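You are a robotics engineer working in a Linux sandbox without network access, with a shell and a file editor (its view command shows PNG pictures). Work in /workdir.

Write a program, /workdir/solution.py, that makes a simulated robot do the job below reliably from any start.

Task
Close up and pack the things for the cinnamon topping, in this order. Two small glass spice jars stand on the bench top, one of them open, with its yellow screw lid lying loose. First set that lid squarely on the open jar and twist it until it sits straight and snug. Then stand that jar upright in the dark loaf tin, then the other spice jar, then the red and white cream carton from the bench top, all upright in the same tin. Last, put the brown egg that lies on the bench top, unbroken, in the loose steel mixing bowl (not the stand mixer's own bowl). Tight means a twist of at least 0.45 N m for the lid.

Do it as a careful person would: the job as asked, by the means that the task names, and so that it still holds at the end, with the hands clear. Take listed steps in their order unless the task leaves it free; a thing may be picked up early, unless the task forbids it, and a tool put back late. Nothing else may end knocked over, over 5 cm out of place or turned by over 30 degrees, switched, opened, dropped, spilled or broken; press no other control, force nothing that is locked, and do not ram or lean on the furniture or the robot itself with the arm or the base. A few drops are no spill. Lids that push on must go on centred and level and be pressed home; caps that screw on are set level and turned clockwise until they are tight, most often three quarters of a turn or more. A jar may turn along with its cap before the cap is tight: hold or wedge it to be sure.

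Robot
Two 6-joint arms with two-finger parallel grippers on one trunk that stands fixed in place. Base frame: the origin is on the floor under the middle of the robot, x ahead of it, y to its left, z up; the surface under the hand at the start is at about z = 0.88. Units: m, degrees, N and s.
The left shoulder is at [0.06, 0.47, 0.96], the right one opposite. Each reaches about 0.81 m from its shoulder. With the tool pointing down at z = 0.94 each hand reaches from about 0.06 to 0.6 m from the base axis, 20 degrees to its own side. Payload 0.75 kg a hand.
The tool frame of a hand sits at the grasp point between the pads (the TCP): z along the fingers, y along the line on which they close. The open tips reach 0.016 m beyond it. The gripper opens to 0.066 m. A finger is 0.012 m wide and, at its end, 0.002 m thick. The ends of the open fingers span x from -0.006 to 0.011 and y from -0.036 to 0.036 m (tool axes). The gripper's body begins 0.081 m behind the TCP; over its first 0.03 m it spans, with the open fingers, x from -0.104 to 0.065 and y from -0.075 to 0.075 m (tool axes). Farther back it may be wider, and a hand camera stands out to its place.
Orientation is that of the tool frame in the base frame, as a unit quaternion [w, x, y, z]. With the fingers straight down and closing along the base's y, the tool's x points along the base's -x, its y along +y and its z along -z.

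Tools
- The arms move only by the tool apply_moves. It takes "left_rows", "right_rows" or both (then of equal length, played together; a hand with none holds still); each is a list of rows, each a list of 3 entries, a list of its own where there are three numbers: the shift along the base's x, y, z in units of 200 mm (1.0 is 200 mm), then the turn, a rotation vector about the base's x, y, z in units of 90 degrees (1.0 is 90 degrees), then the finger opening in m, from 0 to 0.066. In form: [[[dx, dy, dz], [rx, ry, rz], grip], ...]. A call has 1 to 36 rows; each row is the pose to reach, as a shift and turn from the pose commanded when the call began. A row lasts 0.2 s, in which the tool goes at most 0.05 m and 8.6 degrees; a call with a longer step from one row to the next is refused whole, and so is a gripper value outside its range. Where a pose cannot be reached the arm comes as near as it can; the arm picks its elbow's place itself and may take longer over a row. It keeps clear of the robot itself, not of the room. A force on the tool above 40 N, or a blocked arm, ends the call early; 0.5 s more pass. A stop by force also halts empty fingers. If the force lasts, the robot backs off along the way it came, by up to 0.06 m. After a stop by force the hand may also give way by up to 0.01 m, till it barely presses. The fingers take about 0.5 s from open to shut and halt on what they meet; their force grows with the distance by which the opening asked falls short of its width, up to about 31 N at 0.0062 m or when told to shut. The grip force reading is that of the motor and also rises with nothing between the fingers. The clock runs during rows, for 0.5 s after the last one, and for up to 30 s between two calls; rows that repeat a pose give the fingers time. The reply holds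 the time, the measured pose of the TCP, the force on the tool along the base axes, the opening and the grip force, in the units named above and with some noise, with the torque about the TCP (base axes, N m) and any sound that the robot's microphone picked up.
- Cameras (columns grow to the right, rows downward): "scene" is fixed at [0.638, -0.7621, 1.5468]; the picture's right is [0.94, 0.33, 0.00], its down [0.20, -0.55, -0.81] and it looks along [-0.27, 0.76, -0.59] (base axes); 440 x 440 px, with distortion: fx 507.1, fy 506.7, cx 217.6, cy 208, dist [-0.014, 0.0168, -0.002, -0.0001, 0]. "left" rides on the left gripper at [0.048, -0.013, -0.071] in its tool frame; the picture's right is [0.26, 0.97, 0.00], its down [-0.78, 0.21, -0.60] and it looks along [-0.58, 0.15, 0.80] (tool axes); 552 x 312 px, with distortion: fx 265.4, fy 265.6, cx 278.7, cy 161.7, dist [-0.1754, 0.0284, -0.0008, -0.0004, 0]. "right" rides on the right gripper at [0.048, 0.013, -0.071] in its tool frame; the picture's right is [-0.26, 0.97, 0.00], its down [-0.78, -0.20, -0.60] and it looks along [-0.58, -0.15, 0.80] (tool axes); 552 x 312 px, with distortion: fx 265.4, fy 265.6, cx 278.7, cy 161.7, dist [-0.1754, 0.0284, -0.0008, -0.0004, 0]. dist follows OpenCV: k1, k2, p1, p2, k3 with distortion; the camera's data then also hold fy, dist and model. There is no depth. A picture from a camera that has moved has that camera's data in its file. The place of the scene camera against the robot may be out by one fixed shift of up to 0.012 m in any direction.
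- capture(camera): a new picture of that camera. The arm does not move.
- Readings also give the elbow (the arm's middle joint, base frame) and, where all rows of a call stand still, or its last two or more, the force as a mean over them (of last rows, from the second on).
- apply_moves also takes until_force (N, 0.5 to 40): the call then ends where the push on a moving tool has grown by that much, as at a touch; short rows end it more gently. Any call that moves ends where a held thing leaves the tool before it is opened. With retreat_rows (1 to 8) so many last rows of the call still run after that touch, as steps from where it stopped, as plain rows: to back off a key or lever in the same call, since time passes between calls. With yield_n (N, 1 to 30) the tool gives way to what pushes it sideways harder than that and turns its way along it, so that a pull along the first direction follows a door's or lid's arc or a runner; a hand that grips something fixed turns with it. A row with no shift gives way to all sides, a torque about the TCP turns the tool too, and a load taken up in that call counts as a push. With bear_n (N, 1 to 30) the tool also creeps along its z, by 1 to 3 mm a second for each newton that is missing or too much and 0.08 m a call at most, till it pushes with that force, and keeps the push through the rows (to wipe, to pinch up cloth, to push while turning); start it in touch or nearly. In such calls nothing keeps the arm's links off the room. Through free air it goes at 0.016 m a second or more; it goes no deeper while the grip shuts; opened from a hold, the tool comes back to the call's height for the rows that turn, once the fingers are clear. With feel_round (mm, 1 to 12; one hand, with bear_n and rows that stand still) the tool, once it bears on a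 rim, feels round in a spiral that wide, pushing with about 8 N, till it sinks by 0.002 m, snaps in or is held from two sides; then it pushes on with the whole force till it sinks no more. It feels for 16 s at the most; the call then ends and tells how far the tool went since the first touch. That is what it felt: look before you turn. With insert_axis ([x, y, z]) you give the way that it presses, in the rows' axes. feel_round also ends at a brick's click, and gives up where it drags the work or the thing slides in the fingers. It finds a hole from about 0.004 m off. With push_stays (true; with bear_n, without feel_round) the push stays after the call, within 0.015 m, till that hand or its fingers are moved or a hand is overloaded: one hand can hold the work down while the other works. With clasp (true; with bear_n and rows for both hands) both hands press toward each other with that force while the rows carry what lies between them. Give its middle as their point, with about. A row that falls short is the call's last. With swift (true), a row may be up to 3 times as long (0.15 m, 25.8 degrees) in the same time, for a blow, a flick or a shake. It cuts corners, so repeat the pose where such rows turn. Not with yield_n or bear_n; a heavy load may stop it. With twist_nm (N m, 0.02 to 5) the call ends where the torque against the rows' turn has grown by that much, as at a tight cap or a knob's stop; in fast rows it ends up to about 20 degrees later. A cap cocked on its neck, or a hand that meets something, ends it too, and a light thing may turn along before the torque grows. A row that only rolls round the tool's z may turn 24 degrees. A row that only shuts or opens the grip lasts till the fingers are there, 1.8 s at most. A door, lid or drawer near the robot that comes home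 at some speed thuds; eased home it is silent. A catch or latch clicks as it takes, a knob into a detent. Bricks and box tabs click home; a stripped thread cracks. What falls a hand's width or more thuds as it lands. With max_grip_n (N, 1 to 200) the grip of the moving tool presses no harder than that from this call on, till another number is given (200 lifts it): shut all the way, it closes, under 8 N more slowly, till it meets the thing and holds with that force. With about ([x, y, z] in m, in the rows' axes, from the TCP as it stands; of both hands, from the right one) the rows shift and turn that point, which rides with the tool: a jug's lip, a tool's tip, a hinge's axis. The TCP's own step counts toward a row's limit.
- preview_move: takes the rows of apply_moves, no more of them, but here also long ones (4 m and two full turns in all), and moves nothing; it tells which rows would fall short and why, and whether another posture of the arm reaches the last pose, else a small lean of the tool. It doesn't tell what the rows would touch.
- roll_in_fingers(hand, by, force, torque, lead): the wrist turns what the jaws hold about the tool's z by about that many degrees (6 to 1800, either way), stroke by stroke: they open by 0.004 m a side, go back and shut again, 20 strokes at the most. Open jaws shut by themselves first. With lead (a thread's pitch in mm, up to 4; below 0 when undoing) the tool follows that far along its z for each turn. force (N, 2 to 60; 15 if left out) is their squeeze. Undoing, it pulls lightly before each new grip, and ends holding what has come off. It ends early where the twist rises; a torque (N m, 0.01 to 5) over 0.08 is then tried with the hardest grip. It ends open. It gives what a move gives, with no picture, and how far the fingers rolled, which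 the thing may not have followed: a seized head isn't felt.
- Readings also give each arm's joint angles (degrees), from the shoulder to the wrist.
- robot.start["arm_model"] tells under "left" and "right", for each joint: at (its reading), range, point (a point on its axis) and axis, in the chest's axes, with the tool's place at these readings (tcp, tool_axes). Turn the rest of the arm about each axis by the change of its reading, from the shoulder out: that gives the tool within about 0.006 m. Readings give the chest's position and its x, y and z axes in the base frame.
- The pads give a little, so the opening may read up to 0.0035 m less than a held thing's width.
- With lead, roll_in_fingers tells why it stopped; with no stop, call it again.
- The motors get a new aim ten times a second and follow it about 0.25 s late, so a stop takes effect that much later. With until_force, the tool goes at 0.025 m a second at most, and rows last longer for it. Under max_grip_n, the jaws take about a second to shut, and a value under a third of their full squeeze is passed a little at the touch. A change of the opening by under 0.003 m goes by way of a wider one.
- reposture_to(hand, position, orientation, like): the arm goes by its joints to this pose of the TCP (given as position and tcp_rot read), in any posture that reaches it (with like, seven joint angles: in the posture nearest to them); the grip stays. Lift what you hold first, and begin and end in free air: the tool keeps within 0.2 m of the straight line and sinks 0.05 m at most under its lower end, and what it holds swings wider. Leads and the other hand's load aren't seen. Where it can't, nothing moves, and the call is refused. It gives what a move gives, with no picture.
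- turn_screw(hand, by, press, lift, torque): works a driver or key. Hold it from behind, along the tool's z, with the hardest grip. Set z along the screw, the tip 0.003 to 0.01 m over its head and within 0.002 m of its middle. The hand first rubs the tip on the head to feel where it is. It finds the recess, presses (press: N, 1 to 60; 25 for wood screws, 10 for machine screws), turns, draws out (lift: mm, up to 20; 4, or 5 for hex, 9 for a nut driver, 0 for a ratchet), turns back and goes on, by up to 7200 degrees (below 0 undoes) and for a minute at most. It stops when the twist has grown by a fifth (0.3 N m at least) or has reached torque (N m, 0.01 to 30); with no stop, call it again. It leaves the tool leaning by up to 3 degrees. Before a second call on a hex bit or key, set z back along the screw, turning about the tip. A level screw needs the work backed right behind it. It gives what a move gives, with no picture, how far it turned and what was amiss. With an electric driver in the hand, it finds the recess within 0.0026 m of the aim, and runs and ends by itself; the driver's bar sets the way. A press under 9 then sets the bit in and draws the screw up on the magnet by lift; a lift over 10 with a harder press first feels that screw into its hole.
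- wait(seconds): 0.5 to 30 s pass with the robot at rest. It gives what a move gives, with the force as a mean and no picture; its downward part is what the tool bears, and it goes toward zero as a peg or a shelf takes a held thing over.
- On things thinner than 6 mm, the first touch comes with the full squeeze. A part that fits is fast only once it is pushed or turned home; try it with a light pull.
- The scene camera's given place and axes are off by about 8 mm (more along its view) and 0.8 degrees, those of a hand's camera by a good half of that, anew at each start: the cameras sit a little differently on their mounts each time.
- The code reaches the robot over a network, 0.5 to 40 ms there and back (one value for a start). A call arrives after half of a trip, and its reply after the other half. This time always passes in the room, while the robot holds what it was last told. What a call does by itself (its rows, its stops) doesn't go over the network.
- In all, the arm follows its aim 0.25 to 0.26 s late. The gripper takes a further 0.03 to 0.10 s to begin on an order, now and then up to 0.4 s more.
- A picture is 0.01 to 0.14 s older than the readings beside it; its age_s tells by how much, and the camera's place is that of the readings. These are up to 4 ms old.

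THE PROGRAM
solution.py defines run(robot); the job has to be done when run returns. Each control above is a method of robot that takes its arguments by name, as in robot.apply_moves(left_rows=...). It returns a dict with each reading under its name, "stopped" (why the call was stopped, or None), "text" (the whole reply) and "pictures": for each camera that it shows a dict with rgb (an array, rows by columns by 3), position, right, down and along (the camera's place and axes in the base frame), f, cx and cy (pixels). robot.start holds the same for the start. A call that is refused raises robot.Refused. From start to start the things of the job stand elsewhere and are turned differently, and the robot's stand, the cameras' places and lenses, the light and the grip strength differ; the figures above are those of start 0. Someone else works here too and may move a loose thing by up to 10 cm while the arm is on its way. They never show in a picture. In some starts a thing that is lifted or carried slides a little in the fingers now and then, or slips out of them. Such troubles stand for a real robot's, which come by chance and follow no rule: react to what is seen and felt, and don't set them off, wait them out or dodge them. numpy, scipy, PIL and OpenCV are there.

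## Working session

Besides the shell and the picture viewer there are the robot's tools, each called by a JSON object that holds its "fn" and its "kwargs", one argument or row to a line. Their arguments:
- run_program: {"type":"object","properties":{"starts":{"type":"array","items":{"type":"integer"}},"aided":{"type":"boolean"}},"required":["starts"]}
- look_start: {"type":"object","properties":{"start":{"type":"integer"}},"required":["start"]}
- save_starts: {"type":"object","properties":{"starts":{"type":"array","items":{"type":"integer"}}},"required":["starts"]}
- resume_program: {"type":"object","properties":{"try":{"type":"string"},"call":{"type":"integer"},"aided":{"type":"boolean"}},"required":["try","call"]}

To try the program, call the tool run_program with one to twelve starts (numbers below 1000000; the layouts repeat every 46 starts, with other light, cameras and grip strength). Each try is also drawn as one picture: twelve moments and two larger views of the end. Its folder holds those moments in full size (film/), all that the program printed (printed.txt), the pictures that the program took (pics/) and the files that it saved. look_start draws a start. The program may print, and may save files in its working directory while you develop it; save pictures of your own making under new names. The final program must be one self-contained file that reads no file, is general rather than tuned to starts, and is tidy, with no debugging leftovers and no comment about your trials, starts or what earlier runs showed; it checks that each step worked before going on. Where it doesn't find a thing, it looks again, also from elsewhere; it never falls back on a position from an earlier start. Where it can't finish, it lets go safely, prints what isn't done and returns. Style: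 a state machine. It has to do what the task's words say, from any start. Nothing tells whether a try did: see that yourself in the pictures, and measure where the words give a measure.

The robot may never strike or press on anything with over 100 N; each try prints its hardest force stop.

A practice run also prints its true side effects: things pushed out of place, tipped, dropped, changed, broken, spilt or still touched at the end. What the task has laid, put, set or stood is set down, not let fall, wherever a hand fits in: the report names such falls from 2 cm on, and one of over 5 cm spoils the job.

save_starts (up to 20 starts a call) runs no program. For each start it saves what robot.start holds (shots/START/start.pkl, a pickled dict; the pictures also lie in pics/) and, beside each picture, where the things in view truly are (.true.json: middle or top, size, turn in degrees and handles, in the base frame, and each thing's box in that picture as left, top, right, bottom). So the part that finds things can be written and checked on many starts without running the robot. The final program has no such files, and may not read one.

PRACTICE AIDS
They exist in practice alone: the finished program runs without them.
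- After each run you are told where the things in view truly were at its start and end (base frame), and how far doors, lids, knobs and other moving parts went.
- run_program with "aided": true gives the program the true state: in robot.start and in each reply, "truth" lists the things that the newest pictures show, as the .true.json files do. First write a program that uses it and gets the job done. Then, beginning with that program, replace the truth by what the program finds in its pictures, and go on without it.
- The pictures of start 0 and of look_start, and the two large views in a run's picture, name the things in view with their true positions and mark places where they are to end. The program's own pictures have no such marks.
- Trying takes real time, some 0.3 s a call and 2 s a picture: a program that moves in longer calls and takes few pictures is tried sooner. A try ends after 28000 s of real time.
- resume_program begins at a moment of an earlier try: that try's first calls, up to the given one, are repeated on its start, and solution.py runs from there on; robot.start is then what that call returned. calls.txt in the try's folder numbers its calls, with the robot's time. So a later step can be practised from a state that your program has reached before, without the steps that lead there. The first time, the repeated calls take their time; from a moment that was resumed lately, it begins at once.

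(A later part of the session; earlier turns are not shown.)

```bash
cd /workdir; cat src/p4_vision.py src/p5_hand.py
```

```text
# ---------------------------------------------------------------------------------------------
# Fitting a shape to the edges in pictures
# ---------------------------------------------------------------------------------------------

TABLE = 81  # cells across the outline in which edges are noted for each of its points


def sample(image, pixels):
    pixels = pixels.astype(np.float32)
    return cv2.remap(image, pixels[..., 0], pixels[..., 1], cv2.INTER_LINEAR, borderMode=cv2.BORDER_REPLICATE)


def contour(view, thing, blocked):
    """For each part, points of its outline that the view shows: (part, points, pixels, inward normals)."""
    eye, found = (view.position - thing.pose[:3, 3]) @ thing.pose[:3, :3], []
    for part in sorted(thing.shape.parts, key=lambda part: norm(part.points.mean(0) - eye)):
        local = (apply(thing.pose, part.points) - view.position) @ view.pose[:3, :3]
        if local[:, 2].min() < 0.01:
            continue
        flat = (local[:, :2] / local[:, 2:]).astype(np.float32)
        order = cv2.convexHull(flat, returnPoints=False)[:, 0]
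        order = np.r_[order, order[0]]
        run = np.r_[0.0, np.cumsum(norm(np.diff(flat[order], axis=0)))]
        marks = np.linspace(0.0, run[-1], int(np.clip(run[-1] * view.lens[0, 0] / 4, 12, 72)), endpoint=False)
        own = np.stack([np.stack([np.interp((marks + shift) % run[-1], run, axis) for axis in part.points[order].T], 1)
                        for shift in (-0.004, 0.0, 0.004)])
        points = apply(thing.pose, own)
        before, pixels, after = view.project(points)
        normals = unit(after - before) @ np.array([[0.0, 1.0], [-1.0, 0.0]])
        shown = (own[1, :, 2] > part.heights[0]) & (own[1, :, 2] < part.heights[1]) & view.shows(pixels, blocked)
        if shown.sum() >= 4:
            found.append((part, points[1, shown], pixels[shown], normals[shown]))
        if not thing.shape.hollow:
            blocked = blocked | view.outline(points[1], 2)
    return found


def edge_profiles(view, colour, pixels, normals, offsets):
    """How clearly an edge crosses each normal at each of the evenly spaced offsets, from 0 to 1."""
    lines = pixels[:, None] + offsets[:, None] * normals[:, None]
    aside = 1.2 * normals[:, None, ::-1] * [1, -1]
    one, other = sample(view.channels, lines + aside), sample(view.channels, lines - aside)
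    level = (one[..., 0] + other[..., 0]) / 2 + 25
    across = norm(np.gradient(one + other, offsets, axis=1)) / 2
    strength = across ** 2 / (across ** 2 + 3 * (norm(one - other) / 2.4) ** 2 + (0.035 * level) ** 2)
    peaks = (across >= np.roll(across, 1, 1)) & (across > np.roll(across, -1, 1))
    peaks[:, [0, -1]] = False
    if colour:
        inside, outside = (sample(view.colours[colour], lines + side * normals[:, None]) for side in (2.5, -2.5))
        strength *= (0.35 + 0.65 * inside) * (1 - 0.8 * outside)
    return (strength * peaks).astype(np.float32)


def twisted(pose, centre, twist):
    rotation = turn(twist[3:])
    return make_pose(centre + twist[:3] + rotation @ (pose[:3, 3] - centre), rotation @ pose[:3, :3])


def edge_tables(thing, views, masks, moves):
    """For every outline point: its view, how many table cells it shifts with each move, and its table
    of edges near that point, each edge smeared as wide as the search is coarse."""
    rows, cells = [], np.linspace(-1.0, 1.0, TABLE)
    for number, (view, blocked) in enumerate(zip(views, masks)):
        for part, points, pixels, normals in contour(view, thing, blocked):
            shifts = moves[:, None, :3] + np.cross(moves[:, None, 3:], points - thing.middle())
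            slopes = ((view.project(points + 0.01 * shifts) - pixels) * normals).sum(-1).T / 0.01
            blur = np.hypot(0.7, 0.0006 * view.lens[0, 0] / norm(thing.middle() - view.position))
            reach = np.abs(slopes).sum(1).max() + 4 * blur
            offsets = np.linspace(-reach, reach, 2 * int(max(reach / 0.7, TABLE // 4)) + 1)
            edges = edge_profiles(view, part.colour, pixels, normals, offsets)
            smear = np.exp(-0.5 * ((cells[:, None] * reach - offsets) / max(blur, reach / 14)) ** 2)
            table = np.cbrt(edges ** 3 @ (smear.T ** 3).astype(np.float32))
            rows.append((np.full(len(points), number), slopes * (TABLE // 2) / reach, np.minimum(table, 1.0)))
    return [np.concatenate(column) for column in zip(*rows)]


def fit(thing, views, moves, others=(), rounds=(1.0, 0.3, 0.08)):
    """The thing moved to where its outline lies best on edges, within the given twists either way.
    Its score is the share of the outline that has edges; it is low where little of it is in view."""
    views = sorted((view for view in views if view.may_show(thing)),
                   key=lambda view: norm(view.position - thing.middle()))[:8]
    masks = [view.hidden(thing, others) for view in views]
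    thing, random = Thing(thing.shape, thing.pose), np.random.default_rng(0)
    for scale in rounds:
        tables = edge_tables(thing, views, masks, moves * scale)
        if not tables:
            return Thing(thing.shape, thing.pose)
        _, slopes, table = tables
        best, starts = np.zeros(len(moves)), np.arange(len(table)) * TABLE + TABLE // 2 + 0.5
        for spread in (1.0, 0.35, 0.12):
            trials = np.clip(best + spread * random.uniform(-1, 1, (50 * len(moves) + 50, len(moves))), -1, 1)
            trials[0] = best
            sums = table.ravel()[(starts + trials @ slopes.T).astype(int)].sum(1)
            best = trials[np.argmax(sums - 0.5 * (trials ** 2).sum(1))]
        thing.pose = twisted(thing.pose, thing.middle(), best @ moves * scale)
        thing.score, thing.shown = sums.max() / (len(table) + 12), len(table)
    return thing


def bench_moves(shift, degrees=0.0, rise=0.0):
    """The twists by which a thing on the bench may be off."""
    moves = np.diag([shift, shift, rise, 0.0, 0.0, np.radians(degrees)])
    return moves[moves.any(1)]


def slide_by_print(thing, before, view):
    """How far a held thing has sunk since an earlier picture by its hand; None if too little print shows on it."""
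    (rays, marks), (new_rays, new_marks) = find_features(before), find_features(view)
    rays, points = rays @ view.pose[:3, :3].T, np.tile(view.position, (len(rays), 1))
    for _ in range(20):
        points += thing.distance(points)[:, None] * rays
    old, new = np.nonzero((marks @ new_marks.T > 0.92) & (thing.distance(points) < 0.001)[:, None])
    slides = np.arange(-0.005, 0.07, 0.001)
    expected = unit((points[old] - slides[:, None, None] * UP - view.position) @ view.pose[:3, :3])
    votes = np.exp(-(norm(expected - new_rays[new]) / 0.04) ** 2).sum(1)
    return slides[votes.argmax()] if votes.max() > 12 else None


# ---------------------------------------------------------------------------------------------
# Finding things: the pictures are laid over each other as plans of the bench
# ---------------------------------------------------------------------------------------------

class Plan:
    """A grid over a part of the bench, with rows along x and columns along y."""

    CELL = 0.003

    def __init__(self, views, bench, centre=(0.52, 0.0), half=(0.36, 0.62)):
        self.views, self.bench = views, bench
        spans = [np.arange(middle - reach, middle + reach, self.CELL) for middle, reach in zip(centre, half)]
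        self.cells = np.stack(np.meshgrid(*spans, [bench], indexing="ij"), -1)[:, :, 0].astype(np.float32)

    def mean(self, height, measure):
        """The mean over the views of a measure, taken from the view and the pixels of the cells."""
        total, count = np.zeros(self.cells.shape[:2], np.float32), 0.5
        for view in self.views:
            pixels = view.project(self.cells + height * UP)
            weight = view.shows(pixels, view.fingers) / (1 + (norm(self.cells - view.position) / 0.5) ** 4)
            total, count = total + weight * measure(view, pixels), count + weight
        return total / count

    def spots(self, colour, height, radius):
        """How much more of the colour lies within the radius than round it."""
        def contrast(view, pixels):
            share = sample(view.colours[colour], pixels)
            inner, outer = (cv2.GaussianBlur(share, (0, 0), size * radius / self.CELL) for size in (0.5, 1.3))
            return inner - outer
        return self.mean(height, contrast)

    def edges(self, height):
        """Edges as complex numbers with twice the angle of their normals."""
        def edge(view, pixels):
            level = np.log(sample(view.channels[..., 0], pixels) + 25)
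            slope = cv2.Sobel(level, cv2.CV_32F, 0, 1) + 1j * cv2.Sobel(level, cv2.CV_32F, 1, 0)
            return slope ** 2 / (np.abs(slope) ** 2 + 0.5)
        return self.mean(height, edge)

    def rim_match(self, edges, rim):
        """How well the edges run along a closed line of points, laid about each cell."""
        ends = np.roll(rim, 1, 0)
        half = int(norm(rim[:, :2]).max() / self.CELL) + 3
        pattern = np.zeros((2 * half + 1, 2 * half + 1, 2), np.float32)
        for one, other in zip(rim[:, :2], ends[:, :2]):
            angle = 2 * np.arctan2(*(other - one)[::-1]) + np.pi
            line = [tuple(np.round(point[::-1] / self.CELL + half).astype(int).tolist()) for point in (one, other)]
            cv2.line(pattern, *line, (np.cos(angle), np.sin(angle)), 2)
        pattern /= norm(pattern).sum()
        return sum(cv2.filter2D(part.astype(np.float32), -1, pattern[..., k], borderType=cv2.BORDER_CONSTANT)
                   for k, part in enumerate((edges.real, edges.imag)))

    def peaks(self, votes, count):
        highest = np.argwhere((votes > 0.02) & (votes >= cv2.dilate(votes, np.ones((11, 11)))))
        return sorted(map(tuple, highest), key=lambda cell: -votes[cell])[:count]

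    def guesses(self, shape, rest, count):
        """Likely poses of a shape that rests in the given way, in groups that share one sighting."""
        if shape.hollow:
            rim = (shape.parts[0].points + shape.parts[1].points) / 2
            edges, turns = self.edges(rim[0, 2]), [yawed(yaw) for yaw in range(0, shape.symmetry + 1, 4)]
            votes = np.array([self.rim_match(edges, rim @ axes.T) for axes in turns])
            return [[make_pose(self.cells[cell], turns[votes[:, cell[0], cell[1]].argmax()])]
                    for cell in self.peaks(votes.max(0), count)]
        colour, height, radius = shape.mark
        standing = rest[2, 2] > 0.9
        marks = apply(rest, [height * UP] if standing else [height * UP, (shape.height - height) * UP])
        turns = [yawed(yaw) for yaw in range(0, max(shape.symmetry, 1) if standing else 360, 30)]
        return [[make_pose(self.cells[cell] - axes @ (mark * [1, 1, 0]), axes) @ rest
                 for axes in turns for mark in marks]
                for cell in self.peaks(self.spots(colour, marks[0, 2], radius), count)]

    def find(self, shape, others, rest):
        """The fits of the shape at its likely places, where it stands clear of the other things."""
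        fits = []
        for group in map(np.array, self.guesses(shape, rest, 4)):
            degrees = 18.0 if len(group) > 1 else 6.0 if shape.symmetry else 0.0
            for shift in (0.024, 0.01):
                moves = bench_moves(shift, degrees)
                tries = [fit(Thing(shape, pose), self.views, moves, others, (1.0, 0.4)) for pose in group]
                best = np.argmax([thing.score for thing in tries])
                group = shifted(group, (tries[best].pose - group[best])[:3, 3])
            thing = fit(tries[best], self.views, bench_moves(0.006, degrees / 2, 0.005), others)
            if not any(other.distance(thing.middle()) < 0.008 for other in others if not other.shape.hollow):
                fits.append(thing)
        return fits

    def front_edge(self):
        """The x of the bench's front edge: the first long line across the plan."""
        lines = np.clip(self.edges(-0.002).real, 0.0, None).mean(1)
        places = self.cells[:, 0, 0]
        return places[np.argmax(lines * (places > 0.21) * (places < 0.45))] - 0.01


# ---------------------------------------------------------------------------------------------
# Moving a hand
# ---------------------------------------------------------------------------------------------

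# To raise an arm, the elbow goes a little with the shoulder: their friction, if opposed, reads as a large force.
RISE = np.array([0.0, -1.0, -0.05, 0.0, 0.0, 0.0])


class Setback(Exception):
    """A step did not work as planned."""


class Hand:
    """One arm. Its soft joints sag under their own weight and stick within a dead band of their
    command, so every command leads the wanted angles by just that much."""

    COMPLIANCE = np.radians([0.0, 3.3, 1.55, 0.0, 0.0, 0.0])
    FRICTION = np.radians([0.14, 0.42, 0.2, 0.1, 0.15, 0.12])

    def __init__(self, robot, name, readings):
        self.robot, self.name, self.readings = robot, name, readings
        self.arm = Arm(name, robot.start)
        self.grip, self.load, self.grasp, self.load_view, self.aloft = OPEN, None, None, None, False
        self.aim = self.read_angles() - self.give(self.read_angles())[0]

    def read_angles(self):
        return np.radians(self.readings[self.name + "_joint angles"])[Arm.JOINTS]

    def angles(self):
        return self.arm.inverse(self.pose(), self.read_angles(), strict=False)

    def pose(self):
        return self.arm.correction(self.read_angles()) @ read_tool(self.readings, self.name)

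    def width(self):
        return self.readings[self.name + "_width"]

    def look(self):
        picture = self.robot.capture(camera=self.name)["pictures"][self.name]
        return View(picture, self.arm, self.read_angles(), self.width())

    def give(self, angles):
        """The sag and the dead band of each joint."""
        tool, axes, points = self.arm.chain(angles)
        weight_centre = 0.21 * points[2] + 0.36 * points[4] + 0.43 * apply(tool, [0.0, 0.0, -0.1])
        sag = self.COMPLIANCE * (axes * np.cross(UP, weight_centre - points)).sum(1)
        return sag, self.FRICTION + 0.52 * np.abs(sag)

    def play(self, aims, **options):
        """Command these joint angles one after another. Returns why the hand stopped, if it did."""
        poses = [self.arm.forward(self.aim)]
        for aim in aims:
            poses += between(poses[-1], self.arm.forward(aim), 0.045, 8.0)
        for first in range(0, len(poses) - 1, 36):
            steps = [difference(pose, poses[first]) for pose in poses[first + 1:first + 37]]
            rows = [[list(shift / 0.2), list(rotation / (np.pi / 2)), self.grip] for shift, rotation in steps]
            self.readings.update(self.robot.apply_moves(**{self.name + "_rows": rows}, **options))
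            if self.readings["stopped"]:
                self.aim = self.read_angles()
                return self.readings["stopped"]
        self.aim = aims[-1]
        return None

    def follow(self, path, free=True, **options):
        """Run along a path of true joint angles that begins at the present ones."""
        path = path - self.arm.errors[:6]
        sag, band = self.give(path[0])
        lead, aims = np.clip((self.aim - path[0] + sag) / band, -1, 1), []
        for before, angles in zip(path, path[1:]):
            sag, band = self.give(angles)
            lead = np.clip(lead + (angles - before) / np.radians(0.05), -1, 1)
            aims.append(angles - sag + band * lead)
        stop = self.play(aims + aims[-1:] * 2, **options)
        if free and not stop:
            self.aim = self.aim + self.angles() - self.arm.errors[:6] - path[-1]
        return stop

    def relax(self):
        """Take the command back to where the arm stands, so that it pushes on nothing."""
        angles = self.angles() - self.arm.errors[:6]
        self.play([angles - self.give(angles)[0]])

    def joint_path(self, goals, step=0.03, step_degrees=6.0, start=None):
        """Joint angles along straight lines through the goals; None if the arm cannot follow them."""
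        path = [self.angles() if start is None else start]
        pose = self.arm.forward(path[0])
        for goal in goals:
            for pose in between(pose, goal, step, step_degrees):
                angles = self.arm.inverse(pose, path[-1])
                if angles is None or np.abs(angles - path[-1])[3:].max() > 0.7:
                    return None
                path.append(angles)

    def move(self, *goals, step=0.03, step_degrees=6.0, **options):
        path = self.joint_path(goals, step, step_degrees)
        if path is None:
            raise Setback(f"the {self.name} arm cannot reach a pose")
        self.run(path, **options)

    def run(self, path, **options):
        if self.follow(path, **options):
            raise Setback(f"the {self.name} arm was stopped: {self.readings['stopped']}")

    def dip(self, level, **options):
        """Bring the tool to a level by an arc about the shoulder, which works even at full stretch."""
        angles, arm = self.angles(), self.pose()[:3, 3] - self.arm.shoulder
        rise = level - self.pose()[2, 3]
        self.run(np.linspace(angles, angles + rise / norm(arm[:2]) * RISE, int(abs(rise) / 0.012) + 3), **options)

    def settle(self, goal, tolerance, tries=2):
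        """Correct the pose until it is within the tolerance."""
        for _ in range(tries):
            shift, rotation = difference(goal, self.pose())
            if norm(shift) < tolerance and norm(rotation) < 10 * tolerance:
                break
            self.move(goal)

    def approach(self, goal, way, tolerance):
        """Go along a way to a pose, the last bit by itself, and settle there. Returns whether the way was free."""
        def still_to_go():
            return difference(goal, self.pose())[0] @ way

        if still_to_go() > 0.025:
            self.move(shifted(goal, -0.012 * way), step=0.012)
        for limit in (0.025, 0.008, 0.006, 0.006):
            if still_to_go() > limit:
                return False
            self.settle(goal, tolerance, 1)
        return True

    def set_grip(self, opening, **options):
        self.grip = opening
        return self.play([self.aim] * 2, **options)
```

```bash
cd /workdir; cat src/p6_plan.py
```

```text
# ---------------------------------------------------------------------------------------------
# Room for the hand
# ---------------------------------------------------------------------------------------------

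def finger_spheres(opening):
    """The fingers as rows of (x, y, z, radius) in the tool frame."""
    spheres = []
    for z in (0.013, 0.004, -0.006, -0.018, -0.032, -0.048, -0.068):
        radius, low, high = (np.interp(-z, [-0.016, 0.045, 0.085], values) for values in
                             ([0.002, 0.010, 0.016], [-0.006, -0.019, -0.030], [0.008, 0.026, 0.026]))
        spheres += [(x, side * (opening / 2 + radius), z, radius)
                    for x in (low + radius, high - radius) for side in (-1, 1)]
    return np.array(spheres)


BODY_SPHERES = np.array([(x, y, -0.095, 0.015) for x in (-0.011, 0.011) for y in np.linspace(-0.061, 0.061, 6)]
                        + [(x, y, -0.104, 0.015) for x in (-0.04, -0.066, -0.092) for y in (-0.012, 0.012)]
                        + [(0.052, y, -0.075, 0.016) for y in (-0.012, 0.012)]
                        + [(0.04, 0.0, -0.105, 0.026), (-0.09, 0.0, -0.135, 0.032)]
                        + [(0.0, 0.0, z, 0.042) for z in (-0.135, -0.175, -0.215)])


def gripper_spheres(opening):
    return np.concatenate([finger_spheres(opening), BODY_SPHERES])


def carried(poses, spheres):
    """The centres of the spheres at each of the poses."""
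    return spheres[:, :3] @ np.swapaxes(poses[..., :3, :3], -1, -2) + poses[..., None, :3, 3]


def arm_body(arm, angles):
    """The spheres of the open hand and of the forearm, in the base frame."""
    tool, _, points = arm.chain(angles)
    spheres = gripper_spheres(OPEN)
    return np.r_[np.c_[carried(tool, spheres), spheres[:, 3]], np.c_[np.linspace(points[2], points[4], 7), [0.04] * 7]]


def penalty(gap, wanted):
    """The cost of a gap that is smaller than wanted; a touch is ruled out."""
    return np.where(gap < 0.002, np.inf, 10 * ramp(gap, wanted, 0.0) ** 3)


def strain(arm, tools):
    """The cost of holding the tool at each of the poses, and the joint angles there. Near full stretch the
    joints' friction alone reads as a force that stops the arm."""
    angles, spare = arm.postures(tools)
    leeway, bend = np.degrees(arm.leeway(angles)), np.degrees(angles[..., 4])
    cost = (3 * ramp(spare, 0.11, 0.005) ** 2 + 24 * ramp(spare, 0.028, 0.008) ** 2
            + 2 * ramp(leeway, 15, 0) ** 2 + 2 * ramp(bend, 28, 10) ** 2
            + 0.2 * (angles[..., 3] / 1.6) ** 2 + 0.2 * (angles[..., 5] / 1.6) ** 2)
    return np.where((spare > 0.008) & (leeway > 2) & (bend > 10), cost, np.inf), angles


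class Room:
    """What is known of the bench and of the things on it."""

    LEDGE = 0.045  # how far the robot's own ledge lies below the bench top

    def __init__(self):
        self.things, self.bench, self.edge = {}, NOMINAL_BENCH, 0.0

    def others(self, *names):
        return [thing for name, thing in self.things.items() if name not in names]

    def supposing(self, name, pose):
        """The room as it would be with a thing at another pose."""
        room = copy.copy(self)
        room.things = {**self.things, name: Thing(self.things[name].shape, pose)}
        return room

    def within(self, name):
        """The names of a thing and of what is in it."""
        vessel = self.things[name]
        return [name] + [other for other, thing in self.things.items() if other != name and vessel.holds(thing)]

    def shift(self, name, shift):
        """Move a thing along the bench, with what is in it."""
        for moved in self.within(name):
            self.things[moved] = Thing(self.things[moved].shape, shifted(self.things[moved].pose, shift * [1, 1, 0]))

    def seat(self):
        """The pose of a lid that sits loose on the open jar."""
        return self.things["open jar"].pose @ make_pose(SEAT * UP)

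    def lid_on_jar(self):
        return norm(difference(self.seat(), self.things["lid"].pose)[0]) < 0.02

    def resting(self, name):
        """A thing at the height at which it rests on the bench, in a vessel or on the jar."""
        thing = self.things[name]
        level = FLOOR * any(other.holds(thing) for other in self.others(name))
        if name == "lid" and self.lid_on_jar():
            level = SEAT
        return Thing(thing.shape, shifted(thing.pose, (self.bench + level - thing.foot()) * UP), thing.score)

    def above_bench(self, points):
        """How far points are from the bench, and from the robot's ledge that lies before and below it."""
        height = points[..., 2] - self.bench
        beside = np.hypot(np.maximum(self.edge - points[..., 0], 0.0), np.maximum(height, 0.0))
        return np.minimum(np.where(beside > 0, beside, height), height + self.LEDGE)

    def gaps(self, poses, spheres, skip=(), bench=True):
        """For each obstacle, how near the spheres come to it at each of the poses."""
        centres = carried(poses, spheres)
        distances = [thing.distance(centres) for thing in self.others(*skip)]
        distances.append(self.above_bench(centres) if bench else np.ones(centres.shape[:-1]))
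        return np.array([(distance - spheres[:, 3]).min(-1) for distance in distances])

    def crowding(self, pose_sets, spheres, skip=(), bench=True, wanted=0.02):
        """The cost of nearness to obstacles, for each series of poses that runs through the sets."""
        return penalty(np.min([self.gaps(poses, spheres, skip, bench) for poses in pose_sets], 0), wanted).sum(0)

    def exposure(self, tools):
        """The cost of taking the hand's body low over the bench, or far back, where other gear stands."""
        centres = carried(tools, BODY_SPHERES)
        low = (centres[..., 2] - BODY_SPHERES[:, 3]).min(-1) - self.bench
        back = (centres[..., 0] + BODY_SPHERES[:, 3]).max(-1) - np.maximum(self.edge + 0.26, tools[..., 0, 3] + 0.04)
        return 2 * ramp(low, 0.05, 0.02) + 3 * ramp(back, 0.0, 0.08)


# ---------------------------------------------------------------------------------------------
# Planning grasps and ways
# ---------------------------------------------------------------------------------------------

AROUND, LEANS = range(0, 360, 15), range(0, 91, 15)
HOLD_HEIGHT, HOLD_BACK = 0.042, 0.06  # where the jar is held while its lid is turned, and the way in to there
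LID_HOLD = 0.017  # where the lid is gripped to be turned, over its lower rim
TIN_SLOTS = {"open jar": -0.072, "other jar": -0.006, "carton": 0.066}  # along the tin, in the order of packing


class Grip:
    """The ways to hold a thing, each a tool pose in its frame with a cost; its width, the openings that show
    it to be held, the squeeze, and how far before the grasp the hand stops for a last look."""

    def __init__(self, options, width, widths, force=200.0, stand_off=0.075):
        self.poses, self.costs = (np.array(column) for column in zip(*options))
        self.width, self.widths, self.force, self.stand_off = width, widths, force, stand_off
        self.before, self.after = min(width + 0.022, OPEN), min(width + 0.014, OPEN)

    def fits(self, width):
        return self.widths[0] <= width <= self.widths[1]


def side_grasps(heights, headings, leans):
    """Round a standing thing; the deeper it sits in the fingers, the more securely it is held."""
    return [(make_pose(height * UP, tool_axes(heading, lean, roll)), 200 * (height - heights[0]) + (lean / 50) ** 2)
            for height in heights for heading in headings for lean in leans for roll in (0, 180)
            if lean or not roll]


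def lying_jar_grasps():
    """From above, also off the jar's middle, so that a finger rolls it away from what it lies against."""
    return [(make_pose([-0.003, side, height], tool_axes(0, lean, roll)), 4 + 80 * abs(height - 0.05) + 400 * abs(side))
            for height in (0.025, 0.04, 0.055, 0.07, 0.09) for side in (-0.015, -0.008, 0.0, 0.008, 0.015)
            for lean in (75, 90, 105) for roll in (0, 180)]


def lid_grasps():
    return [(backed(make_pose(0.013 * UP, tool_axes(heading, lean)), 0.009), 0.8 * lean)
            for heading in AROUND for lean in (0, 20, 35)]


def egg_grasps():
    """Across the egg. Held far askew it may squirt out, so such grasps serve only to move it aside."""
    return [(make_pose([-0.003, 0.0, 0.0255 - 0.00005 * lean], tool_axes(side + skew, lean, roll)),
             (skew / 22) ** 2 + 50 * (abs(skew) > 35) + (lean / 25) ** 2)
            for side in (0, 180) for skew in range(-60, 61, 10) for lean in (0, 12, 24, 36, 48) for roll in (0, 180)]


def rim_grasps():
    return [(make_pose(0.089 * toward(place) + 0.088 * UP,
                       tool_axes(place + 180, slope, roll) @ turn([0.0, np.radians(lean), 0.0])),
             ((slope - 14) / 10) ** 2 + (lean / 35) ** 2)
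            for place in AROUND for slope in (14, 20, 26) for roll in (-90, 90) for lean in range(-45, 46, 15)]


JAR_GRIP = Grip(side_grasps((0.048, 0.056, 0.068), AROUND, LEANS[:5]) + lying_jar_grasps(), 0.041, (0.026, 0.046))
GRIPS = {OPEN_JAR: JAR_GRIP, LIDDED_JAR: JAR_GRIP, JAR: JAR_GRIP,
         LID: Grip(lid_grasps(), 0.0375, (0.03, 0.042), stand_off=0.06),
         CARTON: Grip(side_grasps((0.078, 0.092, 0.105), range(0, 360, 90), LEANS), 0.054, (0.046, 0.062),
                      stand_off=0.1),
         EGG: Grip(egg_grasps(), 0.043, (0.032, 0.058), force=10.0, stand_off=0.07),
         BOWL: Grip(rim_grasps(), 0.008, (0.0, 0.02), force=12.0, stand_off=0.05)}


class Transfer:
    """A hand, its grasp in the thing's frame, the pose that the thing is to get, and the tool's way there."""

    def __init__(self, cost, hand, grasp, goal=None, way=None):
        self.cost, self.hand, self.grasp, self.goal, self.way = cost, hand, grasp, goal, way


def at_level(pose, level):
    return shifted(pose, (level - pose[2, 3]) * UP)


def pick_costs(room, hand, name):
    """The cost of each way for the hand to pick the thing."""
    thing = room.things[name]
    grip = GRIPS[thing.shape]
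    tools = thing.pose @ grip.poses
    costs = grip.costs + strain(hand.arm, tools)[0] + 0.3 * strain(hand.arm, backed(tools, grip.stand_off))[0]
    costs[tools[:, 2, 2] > -0.45] = np.inf
    near = np.isfinite(costs)
    way_in = [backed(tools[near], share * grip.stand_off) for share in (0.0, 0.3, 0.6, 1.0)]
    own_gap = (thing.distance(carried(way_in[0], BODY_SPHERES)) - BODY_SPHERES[:, 3]).min(-1)
    costs[near] += (room.crowding(way_in, gripper_spheres(grip.before), [name]) + penalty(own_gap, 0.02)
                    + room.exposure(way_in[0]))
    return costs


def place_costs(room, hand, name, tools):
    """The cost of letting go at each of the poses, many of which may be alike, and the joint angles there.
    The room has the thing at one of its goals. Beside a low thing the fingertips may touch the bench."""
    _, first, inverse = np.unique(np.round(tools, 4).reshape(len(tools), 16) + 0.0, True, True, axis=0)
    tools = tools[first]
    costs, angles = strain(hand.arm, tools)
    costs += 0.5 * strain(hand.arm, shifted(tools, (0.086 if name in room.within("tin") else 0.02) * UP))[0]
    near = np.isfinite(costs)
    shape = room.things[name].shape
    way_out = [shifted(tools[near], rise * UP) for rise in (0.006 if shape.height < 0.05 else 0.0, 0.025)]
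    spheres = gripper_spheres(GRIPS[shape].after)
    skip = [name, "open jar"] if name == "lid" and room.lid_on_jar() else [name]
    costs[near] += room.crowding(way_out, spheres, skip) + room.exposure(way_out[0])
    return costs[inverse.ravel()], angles[inverse.ravel()]


def loaded_spheres(shape, grasp):
    """The gripper and the thing that it holds."""
    load = np.c_[apply(np.linalg.inv(grasp), shape.skin[:, :3]), shape.skin[:, 3]]
    return np.concatenate([gripper_spheres(GRIPS[shape].width), load])


def carrying_way(room, hand, name, grasp, start, end, angles):
    """The lowest way, straight or round a corner, from over the start to over the end; None if there is none."""
    shape = room.things[name].shape
    spheres = loaded_spheres(shape, grasp)
    middle = make_pose(end[:3, 3], turn(difference(end, start)[1] / 2) @ start[:3, :3])
    corners = [[]] + [[shifted(middle, (start - end)[:3, 3] * axis)] for axis in np.eye(3)[:2]]
    for rise in (0.0,) if shape.hollow else (0.016, 0.034, 0.06, 0.086, 0.1, 0.12, 0.155, 0.19):
        level = max(start[2, 3], end[2, 3] + rise, start[2, 3] + rise - (room.things[name].foot() - room.bench))
        for corner in corners:
            way = [at_level(pose, level) for pose in (start, *corner, end)]
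            across = np.array([pose for leg in zip(way, way[1:]) for pose in between(*leg, 0.015, 8.0)])
            if room.gaps(across, spheres, room.within(name), not shape.hollow).min() > 0.011:
                return way if hand.joint_path([*way, end], start=angles) is not None else None
    return None


def plan_transfer(room, hands, name, goals, goal_costs, grasp=None):
    """The cheapest way to get the thing to one of the goals, by any grasp or by the one it is held in."""
    thing, afterward, plans = room.things[name], room.supposing(name, goals[0]), []
    for hand in hands:
        grasps = GRIPS[thing.shape].poses if grasp is None else grasp[None]
        picks = pick_costs(room, hand, name) if grasp is None else np.zeros(1)
        used, aimed = np.nonzero(np.isfinite(picks[:, None] + goal_costs))
        if not len(used):
            continue
        starts, ends = thing.pose @ grasps[used], goals[aimed] @ grasps[used]
        before, (places, after) = hand.arm.postures(starts)[0], place_costs(afterward, hand, name, ends)
        costs = (picks[used] + goal_costs[aimed] + places + 0.4 * (after - before)[:, 5] ** 2
                 + 8 * norm(ends[:, :3, 3] - starts[:, :3, 3]))
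        tries = collections.Counter()
        for k in np.argsort(costs)[:np.isfinite(costs).sum()][:2000]:
            place = tuple(goals[aimed[k], :3, 3])
            if tries[place] < 8:
                way = carrying_way(room, hand, name, grasps[used[k]], starts[k], ends[k], before[k])
                tries[place] += 8 if way else 1
                if way:
                    stretch = ramp(hand.arm.postures(way[0])[1], 0.02, Arm.SLACK)
                    cost = costs[k] + 40 * (way[-1][2, 3] - ends[k, 2, 3]) + 5 * stretch
                    plans.append(Transfer(cost, hand, grasps[used[k]], goals[aimed[k]], way))
    return min(plans, key=lambda plan: plan.cost, default=None)


def standing_goals(room, name, places, costs, yaw=0.0, count=4, skip=()):
    """Upright poses of the thing, turned in every way, at the cheapest of the places where it has room."""
    skin = room.things[name].shape.skin
    goals = make_pose(np.asarray(places)[:, None], np.array([yawed(yaw + step) for step in AROUND]))
    costs = np.asarray(costs)[:, None] + room.crowding([goals], skin[skin[:, 2] > 0.012], [name, *skip], False)
    best = np.argsort(costs.min(1))[:count]
    return goals[best].reshape(-1, 4, 4), costs[best].ravel()


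def tin_goals(room, name):
    """Places in the tin. They are filled from the end that lies to the right and far from the robot."""
    tin = room.things["tin"].pose
    along = tin[:3, 0] * np.sign(tin[:3, 0] @ [-0.5, 1.0, 0.0])
    steps = np.arange(-0.078, 0.079, 0.006)
    costs = np.minimum(np.abs(steps - TIN_SLOTS[name]), 0.04) * 150
    return standing_goals(room, name, tin[:3, 3] + steps[:, None] * along + FLOOR * UP, costs, bearing(along))


def hold_options(room, holder, places):
    """For each place of the open jar, the cheapest level grasp from off the bench's edge, and its cost."""
    axes = np.array([tool_axes(heading, 90) for heading in range(-50, -9, 5)])
    tools = make_pose(places[:, None] + HOLD_HEIGHT * UP, axes)
    way_in = [backed(tools, distance) for distance in (0.0, 0.03, HOLD_BACK)]
    costs = (strain(holder.arm, tools.reshape(-1, 4, 4))[0].reshape(len(places), -1)
             + room.crowding(way_in, gripper_spheres(OPEN), ["open jar", "lid"]))
    return tools[np.arange(len(places)), costs.argmin(1)], costs.min(1)


def capping_costs(room, holder, turner, places):
    """How well the jar can be held and its lid be turned at each of the places."""
    spare = turner.arm.postures(make_pose(places + 0.125 * UP, tool_axes(0, 0)))[1]
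    return (hold_options(room, holder, places)[1] + np.where(spare > 0.01, 8 * ramp(spare, 0.1, 0.01) ** 2, np.inf)
            + 6 * ramp(places[:, 0] - room.edge, 0.04, 0.02))


def capping_goals(room, holder, turner):
    """Places for the open jar at the bench's edge, beside which its lid can still be picked."""
    places = np.array([[room.edge + depth, y, room.bench]
                       for depth in (0.036, 0.044) for y in np.arange(-0.3, 0.05, 0.015)])
    costs = capping_costs(room, holder, turner, places)
    if "lid" in room.things:
        lid_costs = [pick_costs(room.supposing("open jar", make_pose(place)), turner, "lid").min() for place in places]
        costs += 6 * ramp(norm(places - room.things["lid"].pose[:3, 3]), 0.11, 0.05) ** 2 + np.minimum(lid_costs, 50)
    return standing_goals(room, "open jar", places, costs, count=6)


def bench_goals(room, hands, name, near):
    """Free places on the front of the bench, near a point; all of them once the thing is in the hand. What
    cannot be stood there is laid down with its top toward a shoulder, since it can then be set upright."""
    thing = room.things[name]
    places = np.array([[room.edge + depth, y, room.bench]
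                       for depth in (0.05, 0.08, 0.11) for y in np.arange(-0.39, 0.4, 0.03)])
    away, held = 10 * norm((places - near)[:, :2]), name in [hand.load for hand in hands]
    pointless = 20 * (thing.upright() and not held) * (norm((places - thing.middle())[:, :2]) < 0.035)
    goals, costs = standing_goals(room, name, places, away + pointless, count=len(places) if held else 8)
    for hand, rest in itertools.product(hands, [] if thing.upright() else thing.shape.rests()[1:]):
        ways = [hand.arm.shoulder - place for place in places]
        lying = np.array([make_pose(place, yawed(bearing(way))) @ rest for place, way in zip(places, ways)])
        extra = (25 + away + 50 * np.maximum(norm(ways) - 0.4, 0.0) + 10 * (places[:, 0] < room.edge + 0.06)
                 + room.crowding([lying], thing.shape.skin, [name], False, 0.06))
        best = np.argsort(extra)[:4]
        goals, costs = np.r_[goals, lying[best]], np.r_[costs, extra[best]]
    return goals, costs


def bowl_goals(room, places, costs):
    """The bowl slid to those of the places where it has room."""
    bowl = room.things["bowl"]
    goals = make_pose(places, bowl.pose[:3, :3])
    return goals, costs + room.crowding([goals], bowl.shape.skin, room.within("bowl"), False)


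def bowl_near_goals(room, hand):
    """Places for the bowl where the hand reaches its bottom, and beside which it can still pick the egg."""
    place = room.things["bowl"].pose[:3, 3]
    places = np.array([place + step * toward(bearing(hand.arm.shoulder - place) + side)
                       for step in np.arange(0.015, 0.18, 0.015) for side in (-40, -20, 0, 20, 40)])
    too_far = np.maximum(norm((places - hand.arm.shoulder)[:, :2]) - 0.625, 0.0)
    goals, costs = bowl_goals(room, places, 400 * too_far + 40 * norm(places - place))
    best = np.argsort(costs)[:20]
    egg_costs = [pick_costs(room.supposing("bowl", goal), hand, "egg").min() for goal in goals[best]]
    return goals[best], costs[best] + egg_costs


def plan_egg_release(room, hand, egg_in_tool, bowl):
    """The cheapest tool pose at which the egg is at the bottom of the bowl, or nearly: (pose, drop, cost)."""
    heading = bearing(bowl.pose[:3, 3] - hand.arm.shoulder)
    axes = np.array([tool_axes(heading + side, lean, roll) for side in (-15, 0, 15) for lean in range(0, 49, 3)
                     for roll in (-165, -150, -20, 0, 20, 150, 165)])
    spots = np.array([(nearer, drop) for nearer in (0.0, 0.008, 0.016) for drop in (0.0, 0.005, 0.01, 0.015, 0.03)])
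    middles = bowl.pose[:3, 3] - spots[:, :1] * toward(heading) + (FLOOR + 0.0215 + spots[:, 1:]) * UP
    tools = make_pose(middles[:, None] - axes @ egg_in_tool, axes).reshape(-1, 4, 4)
    drops = np.repeat(spots[:, 1], len(axes))
    costs, angles = strain(hand.arm, tools)
    costs += 400 * drops + 0.15 * np.abs(angles[:, 5] - hand.angles()[5])
    near, spheres = np.isfinite(costs), gripper_spheres(GRIPS[EGG].after)
    costs[near] += penalty((bowl.distance(carried(tools[near], spheres)) - spheres[:, 3]).min(-1), 0.012)
    best = costs.argmin()
    return tools[best], drops[best], costs[best]


def viewpoints(room, hand, target):
    """Up to three poses, from different sides, at which the hand's camera has a target in plain view."""
    poses, heading = [], bearing(target - hand.arm.shoulder)
    for side in (-45, 0, 45):
        tools = np.array([make_pose(at_level(make_pose(target), room.bench + 0.33)[:3, 3]
                                    - 0.3 * np.tan(np.radians(lean + 21)) * toward(heading + side),
                                    tool_axes(heading + side, lean)) @ make_pose(-hand.arm.mount[:3, 3])
                          for lean in (-10, 0, 10, 20, 30)])
        costs = strain(hand.arm, tools)[0] + np.arange(5) * 0.5 + np.where(tools[:, 0, 3] < 0.17, np.inf, 0.0)
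        if np.isfinite(costs.min()):
            poses.append(tools[costs.argmin()])
    return poses


def lookout(hand, target):
    """A pose, out of the way on the hand's own side, at which its camera faces a target."""
    side = np.sign(hand.arm.shoulder[1])
    place = np.array([0.27, side * 0.38, 1.17])
    heading = bearing(target - [0.12, side * 0.42, 0.0])
    lean = np.degrees(np.arctan2((target - place) @ toward(heading) + 0.07, place[2] + 0.05 - target[2])) - 21
    return make_pose(place, tool_axes(heading, np.clip(lean, 0.0, 45.0)))


def plan_swing(room, hand, goal, spheres, other_hand, skip=()):
    """A path of joint angles to a pose: the arm rises from its shoulder, swings across and sinks again."""
    def lifted(angles, height):
        while angles[1] > hand.arm.limits[1, 0] + 0.05:
            if (carried(hand.arm.forward(angles), spheres)[:, 2] - spheres[:, 3]).min() > room.bench + height:
                break
            angles = angles + 0.02 * RISE
        return angles

    def leg(one, other):
        return np.linspace(one, other, int(np.abs((other - one) * [2, 2, 2, 1, 1, 1]).max() / 0.12) + 2)

    start, (end, spare) = hand.angles(), hand.arm.postures(goal)
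    if spare < Arm.SLACK or hand.arm.leeway(end) < 0:
        return None
    other_body = arm_body(other_hand.arm, other_hand.angles())
    for height in (0.15, 0.2, 0.25):
        across = leg(lifted(start, height), lifted(end, height))
        path = np.concatenate([leg(start, across[0]), across[1:], leg(across[-1], end)[1:]])
        gaps = room.gaps(np.array([hand.arm.forward(angles) for angles in across]), spheres, skip)
        bodies = np.array([arm_body(hand.arm, angles) for angles in path])
        apart = (norm(bodies[:, :, None, :3] - other_body[:, :3]) - bodies[:, :, 3:] - other_body[:, 3]).min((1, 2))
        if gaps.min() > 0.02 and gaps[-1].min() > 0.07 and apart.min() > min(0.02, apart[0] - 0.002):
            return path
    return None
```

```bash
cd /workdir; cat src/p7_scout.py
```

```text
# ---------------------------------------------------------------------------------------------
# Keeping track of the things
# ---------------------------------------------------------------------------------------------

SHAPES = {"tin": TIN, "bowl": BOWL, "carton": CARTON, "other jar": JAR, "lid": LID, "open jar": OPEN_JAR, "egg": EGG}
MIDDLE = np.array([0.42, 0.0, NOMINAL_BENCH])  # where an idle hand looks

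# Poses (x, y, z, heading, lean, roll) that show the whole bench and work every joint.
TOUR = {"left": [(0.20, 0.51, 1.18, 5, 30, 75), (0.26, 0.37, 1.17, -20, 30, 85), (0.27, 0.29, 1.16, -70, -5, 0),
                 (0.21, 0.30, 1.14, -55, 35, -50), (0.34, 0.31, 1.29, -70, 40, -80), (0.45, 0.14, 1.21, -50, 35, -45),
                 (0.27, 0.18, 1.20, -30, 35, 0), (0.20, 0.07, 1.24, -50, 40, 0), (0.21, 0.07, 1.17, -50, 20, 0),
                 (0.18, 0.02, 1.10, -15, 20, -45), (0.24, 0.08, 1.18, 10, 20, 0)],
        "right": [(0.18, -0.24, 1.25, 25, 35, 80), (0.50, -0.24, 1.16, -20, 30, 35), (0.47, -0.25, 1.17, 50, 25, 85),
                  (0.47, -0.20, 1.25, 5, 40, 0), (0.43, -0.12, 1.19, 10, 35, 0), (0.42, -0.14, 1.11, -25, 5, 0),
                  (0.22, -0.05, 1.16, 10, 25, 15), (0.30, -0.18, 1.14, -15, -15, -30),
                  (0.29, -0.19, 1.13, 10, 25, -65), (0.42, -0.19, 1.18, 60, 10, -40), (0.30, -0.19, 1.24, 35, 15, 0)]}
TOUR_CHANGES = np.array([(0, 0, 0, 0, 0, 0), (0.02, -0.02, 0.02, 15, -10, 0), (0.02, 0.02, 0, -15, -5, 0)])


class Scout:
    """Moves the hands through free air and keeps the picture of the room up to date."""

    SEEN = 0.38  # the score from which a fit is trusted as a measurement

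    def __init__(self, robot):
        self.readings = dict(robot.start)
        self.hands = [Hand(robot, name, self.readings) for name in HANDS]
        self.room = Room()
        self.things = self.room.things
        self.tours, self.false_alarms, self.lost = 0, collections.Counter(), set()

    def other(self, hand):
        return self.hands[1 - self.hands.index(hand)]

    def look(self, hand):
        view, other = hand.look(), self.other(hand)
        view.other_hand = [carried(other.pose(), spheres) for spheres in (finger_spheres(other.width()), BODY_SPHERES)]
        return view

    def travel(self, hand, goal):
        spheres = loaded_spheres(self.things[hand.load].shape, hand.grasp) if hand.load else gripper_spheres(OPEN)
        path = plan_swing(self.room, hand, goal, spheres, self.other(hand), [hand.load])
        if path is None:
            raise Setback(f"the {hand.name} hand has no free way")
        hand.run(path)
        if hand.load:
            self.things[hand.load].pose = hand.pose() @ np.linalg.inv(hand.grasp)

    def park(self, hand, target=None):
        """Take a free hand out of the way, facing the target if there is one."""
        goal = lookout(hand, MIDDLE if target is None else target)
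        shift, rotation = difference(goal, hand.pose())
        if not hand.load and (norm(shift) > 0.02 or (target is not None and norm(rotation) > 0.15)):
            self.travel(hand, goal)

    def swing(self, hand, goal):
        self.park(self.other(hand))
        self.travel(hand, goal)

    def look_from(self, poses_of):
        """Pictures by each free hand from those poses, listed by the given function, that it can get to."""
        views = []
        for hand in [hand for hand in self.hands if not hand.load]:
            for pose in poses_of(hand):
                with contextlib.suppress(Setback):
                    self.swing(hand, pose)
                    views.append(self.look(hand))
            self.park(hand)
        return views

    def tour(self):
        """Pictures of the whole bench, taken from other places each time."""
        aside = TOUR_CHANGES[self.tours % len(TOUR_CHANGES)]
        self.tours += 1
        return self.look_from(lambda hand: [make_pose(row[:3], tool_axes(*row[3:])) for row in TOUR[hand.name] + aside])

    def in_view(self, name, views):
        thing, others = self.things[name], self.room.others(name)
        points = apply(thing.pose, thing.shape.skin[:, :3])
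        points = points[points[:, 2] > thing.middle()[2]]
        return [view for view in views if norm(thing.middle() - view.position) < 0.75
                and view.shows(view.project(points), view.hidden(thing, others)).mean() > 0.7]

    def refit(self, name, views, shift=0.012):
        thing = self.room.resting(name)
        degrees = 800 * shift if thing.shape.symmetry or not thing.upright() else 0.0
        rounds = (1.0, 0.3, 0.08) if shift < 0.02 else (1.0, 0.4, 0.15, 0.04)
        return fit(thing, views, bench_moves(shift, degrees, 0.003), self.room.others(name), rounds)

    def marked(self, name, views, aside=0.0):
        """How much more of a thing's colour shows where it should than round about."""
        thing = self.things[name]
        if not thing.shape.mark:
            return 0.0
        colour, height, radius = thing.shape.mark

        def share(view, size):
            pixels = view.project(apply(thing.pose, height * UP) + aside + ring(size * radius, 0.0, 12))
            shown = view.shows(pixels, view.fingers)
            return sample(view.colours[colour], pixels[None])[0] @ shown / max(shown.sum(), 4)

        return max(np.median([share(view, 0.5) - share(view, 2.4) for view in views]), 0.0)

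    def confirms(self, name, views, seen, lenient=True):
        """Whether a fit near a thing's place shows it there. Each needless search for it lowers the bar."""
        least = seen.shape.chance - 0.06 * lenient * self.false_alarms[name]
        return (seen.score + 0.3 * self.marked(name, views) > least
                and seen.score > self.refit(name, views, 0.03).score - 0.15)

    def sight(self, name, views):
        """Measure anew where a thing is, near its last place. Returns whether it is seen there."""
        seen = self.refit(name, views)
        there = self.confirms(name, views, seen)
        if there:
            self.things[name] = seen if seen.score > self.SEEN else self.things[name]
            self.lost.discard(name)
        return there

    def stays(self, name, views, lenient=True):
        """Whether the views show a thing in its place. What lies in the bowl may have rolled a little."""
        if name in self.room.within("bowl")[1:]:
            if max(self.marked(name, views, aside) for aside in [0.0, *ring(0.02, 0.0, 8)]) > 0.4:
                return True
        return self.confirms(name, views, self.refit(name, views, 0.007), lenient)

    def find(self, name, views, nearby=True):
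        """Look for a thing in the views, near its last place or all over the bench. Returns whether it is found."""
        known = self.things.get(name)
        shape = known.shape if known else SHAPES[name]
        others = self.room.others(*self.room.within(name)) if known else self.room.others()
        plan = Plan(views, self.room.bench, *((known.middle()[:2], (0.26, 0.26)) if nearby else ()))
        found = [thing for rest in shape.rests() for thing in plan.find(shape, others, rest)]
        if known:
            found.append(self.refit(name, views))
        if known and name == "lid":
            found.append(fit(Thing(LID, self.room.seat()), views, bench_moves(0.012, 0.0, 0.003)))
        found = [thing for thing in found if thing.score > shape.chance_anywhere + (0.0 if thing.upright() else 0.1)]
        if not found:
            return False
        best = max(found, key=lambda thing: thing.score)
        if known:
            self.room.shift(name, best.pose[:3, 3] - known.pose[:3, 3])
        self.things[name] = best
        self.lost.discard(name)
        return True

    def search(self, name):
        """Look from several sides for a thing that may not be where it was. If it is not found, it is lost."""
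        target = self.things[name].middle()
        views = self.look_from(lambda hand: viewpoints(self.room, hand, target) + [lookout(hand, target)])
        showing = self.in_view(name, views)
        self.lost.add(name)
        if showing and self.stays(name, showing, lenient=False):
            self.sight(name, showing)
            self.lost.discard(name)
        else:
            self.find(name, views)
        self.false_alarms[name] += name not in self.lost and norm(self.things[name].middle() - target) < 0.012

    def spot(self, hand, name):
        """Measure a thing from where the hand is, or else search for it. Returns whether it was in its place."""
        there = self.sight(name, [self.look(hand)])
        if not there:
            self.search(name)
        return there

    def track(self, views, needed=None):
        """Check that the things in view are still in their places, and search for those that are not."""
        unseen = self.lost | {hand.load for hand in self.hands}
        for name in [name for name in self.things if name not in unseen]:
            showing = self.in_view(name, views)
            if (showing or name == needed) and not self.stays(name, showing or views):
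                self.search(name)

    def track_load(self, hand, view):
        """See how the held thing sits in the fingers, in which it may have slid or turned. Returns how far it sank."""
        tool, thing = hand.pose(), self.things[hand.load]
        thing.pose = tool @ np.linalg.inv(hand.grasp)
        x, y, z = tool[:3, :3].T
        moves = np.r_[np.c_[[0.004 * x, 0.003 * y, 0.005 * z], np.zeros((3, 3))], [np.r_[0.0, 0.0, 0.0, 0.1 * y]]]
        slide = slide_by_print(thing, hand.load_view, view) if thing.shape.height > 0.08 else None
        slides = np.arange(0.0, max(thing.top() - tool[2, 3], 0.0) + 0.016, 0.009) if slide is None else [slide]
        guesses = [Thing(thing.shape, shifted(thing.pose, -slide * UP)) for slide in slides]
        fits = [fit(guess, [view], moves, self.room.others(hand.load), (1.0, 0.5, 0.2, 0.08)) for guess in guesses]
        best = max(fits, key=lambda seen: seen.score * seen.shown / (seen.shown + 60) + 0.06 * (seen is fits[0]))
        best = self.things[hand.load] = best if best.score > self.SEEN else guesses[0]
        hand.grasp, hand.load_view = np.linalg.inv(best.pose) @ tool, view
        return thing.middle()[2] - best.middle()[2]
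```

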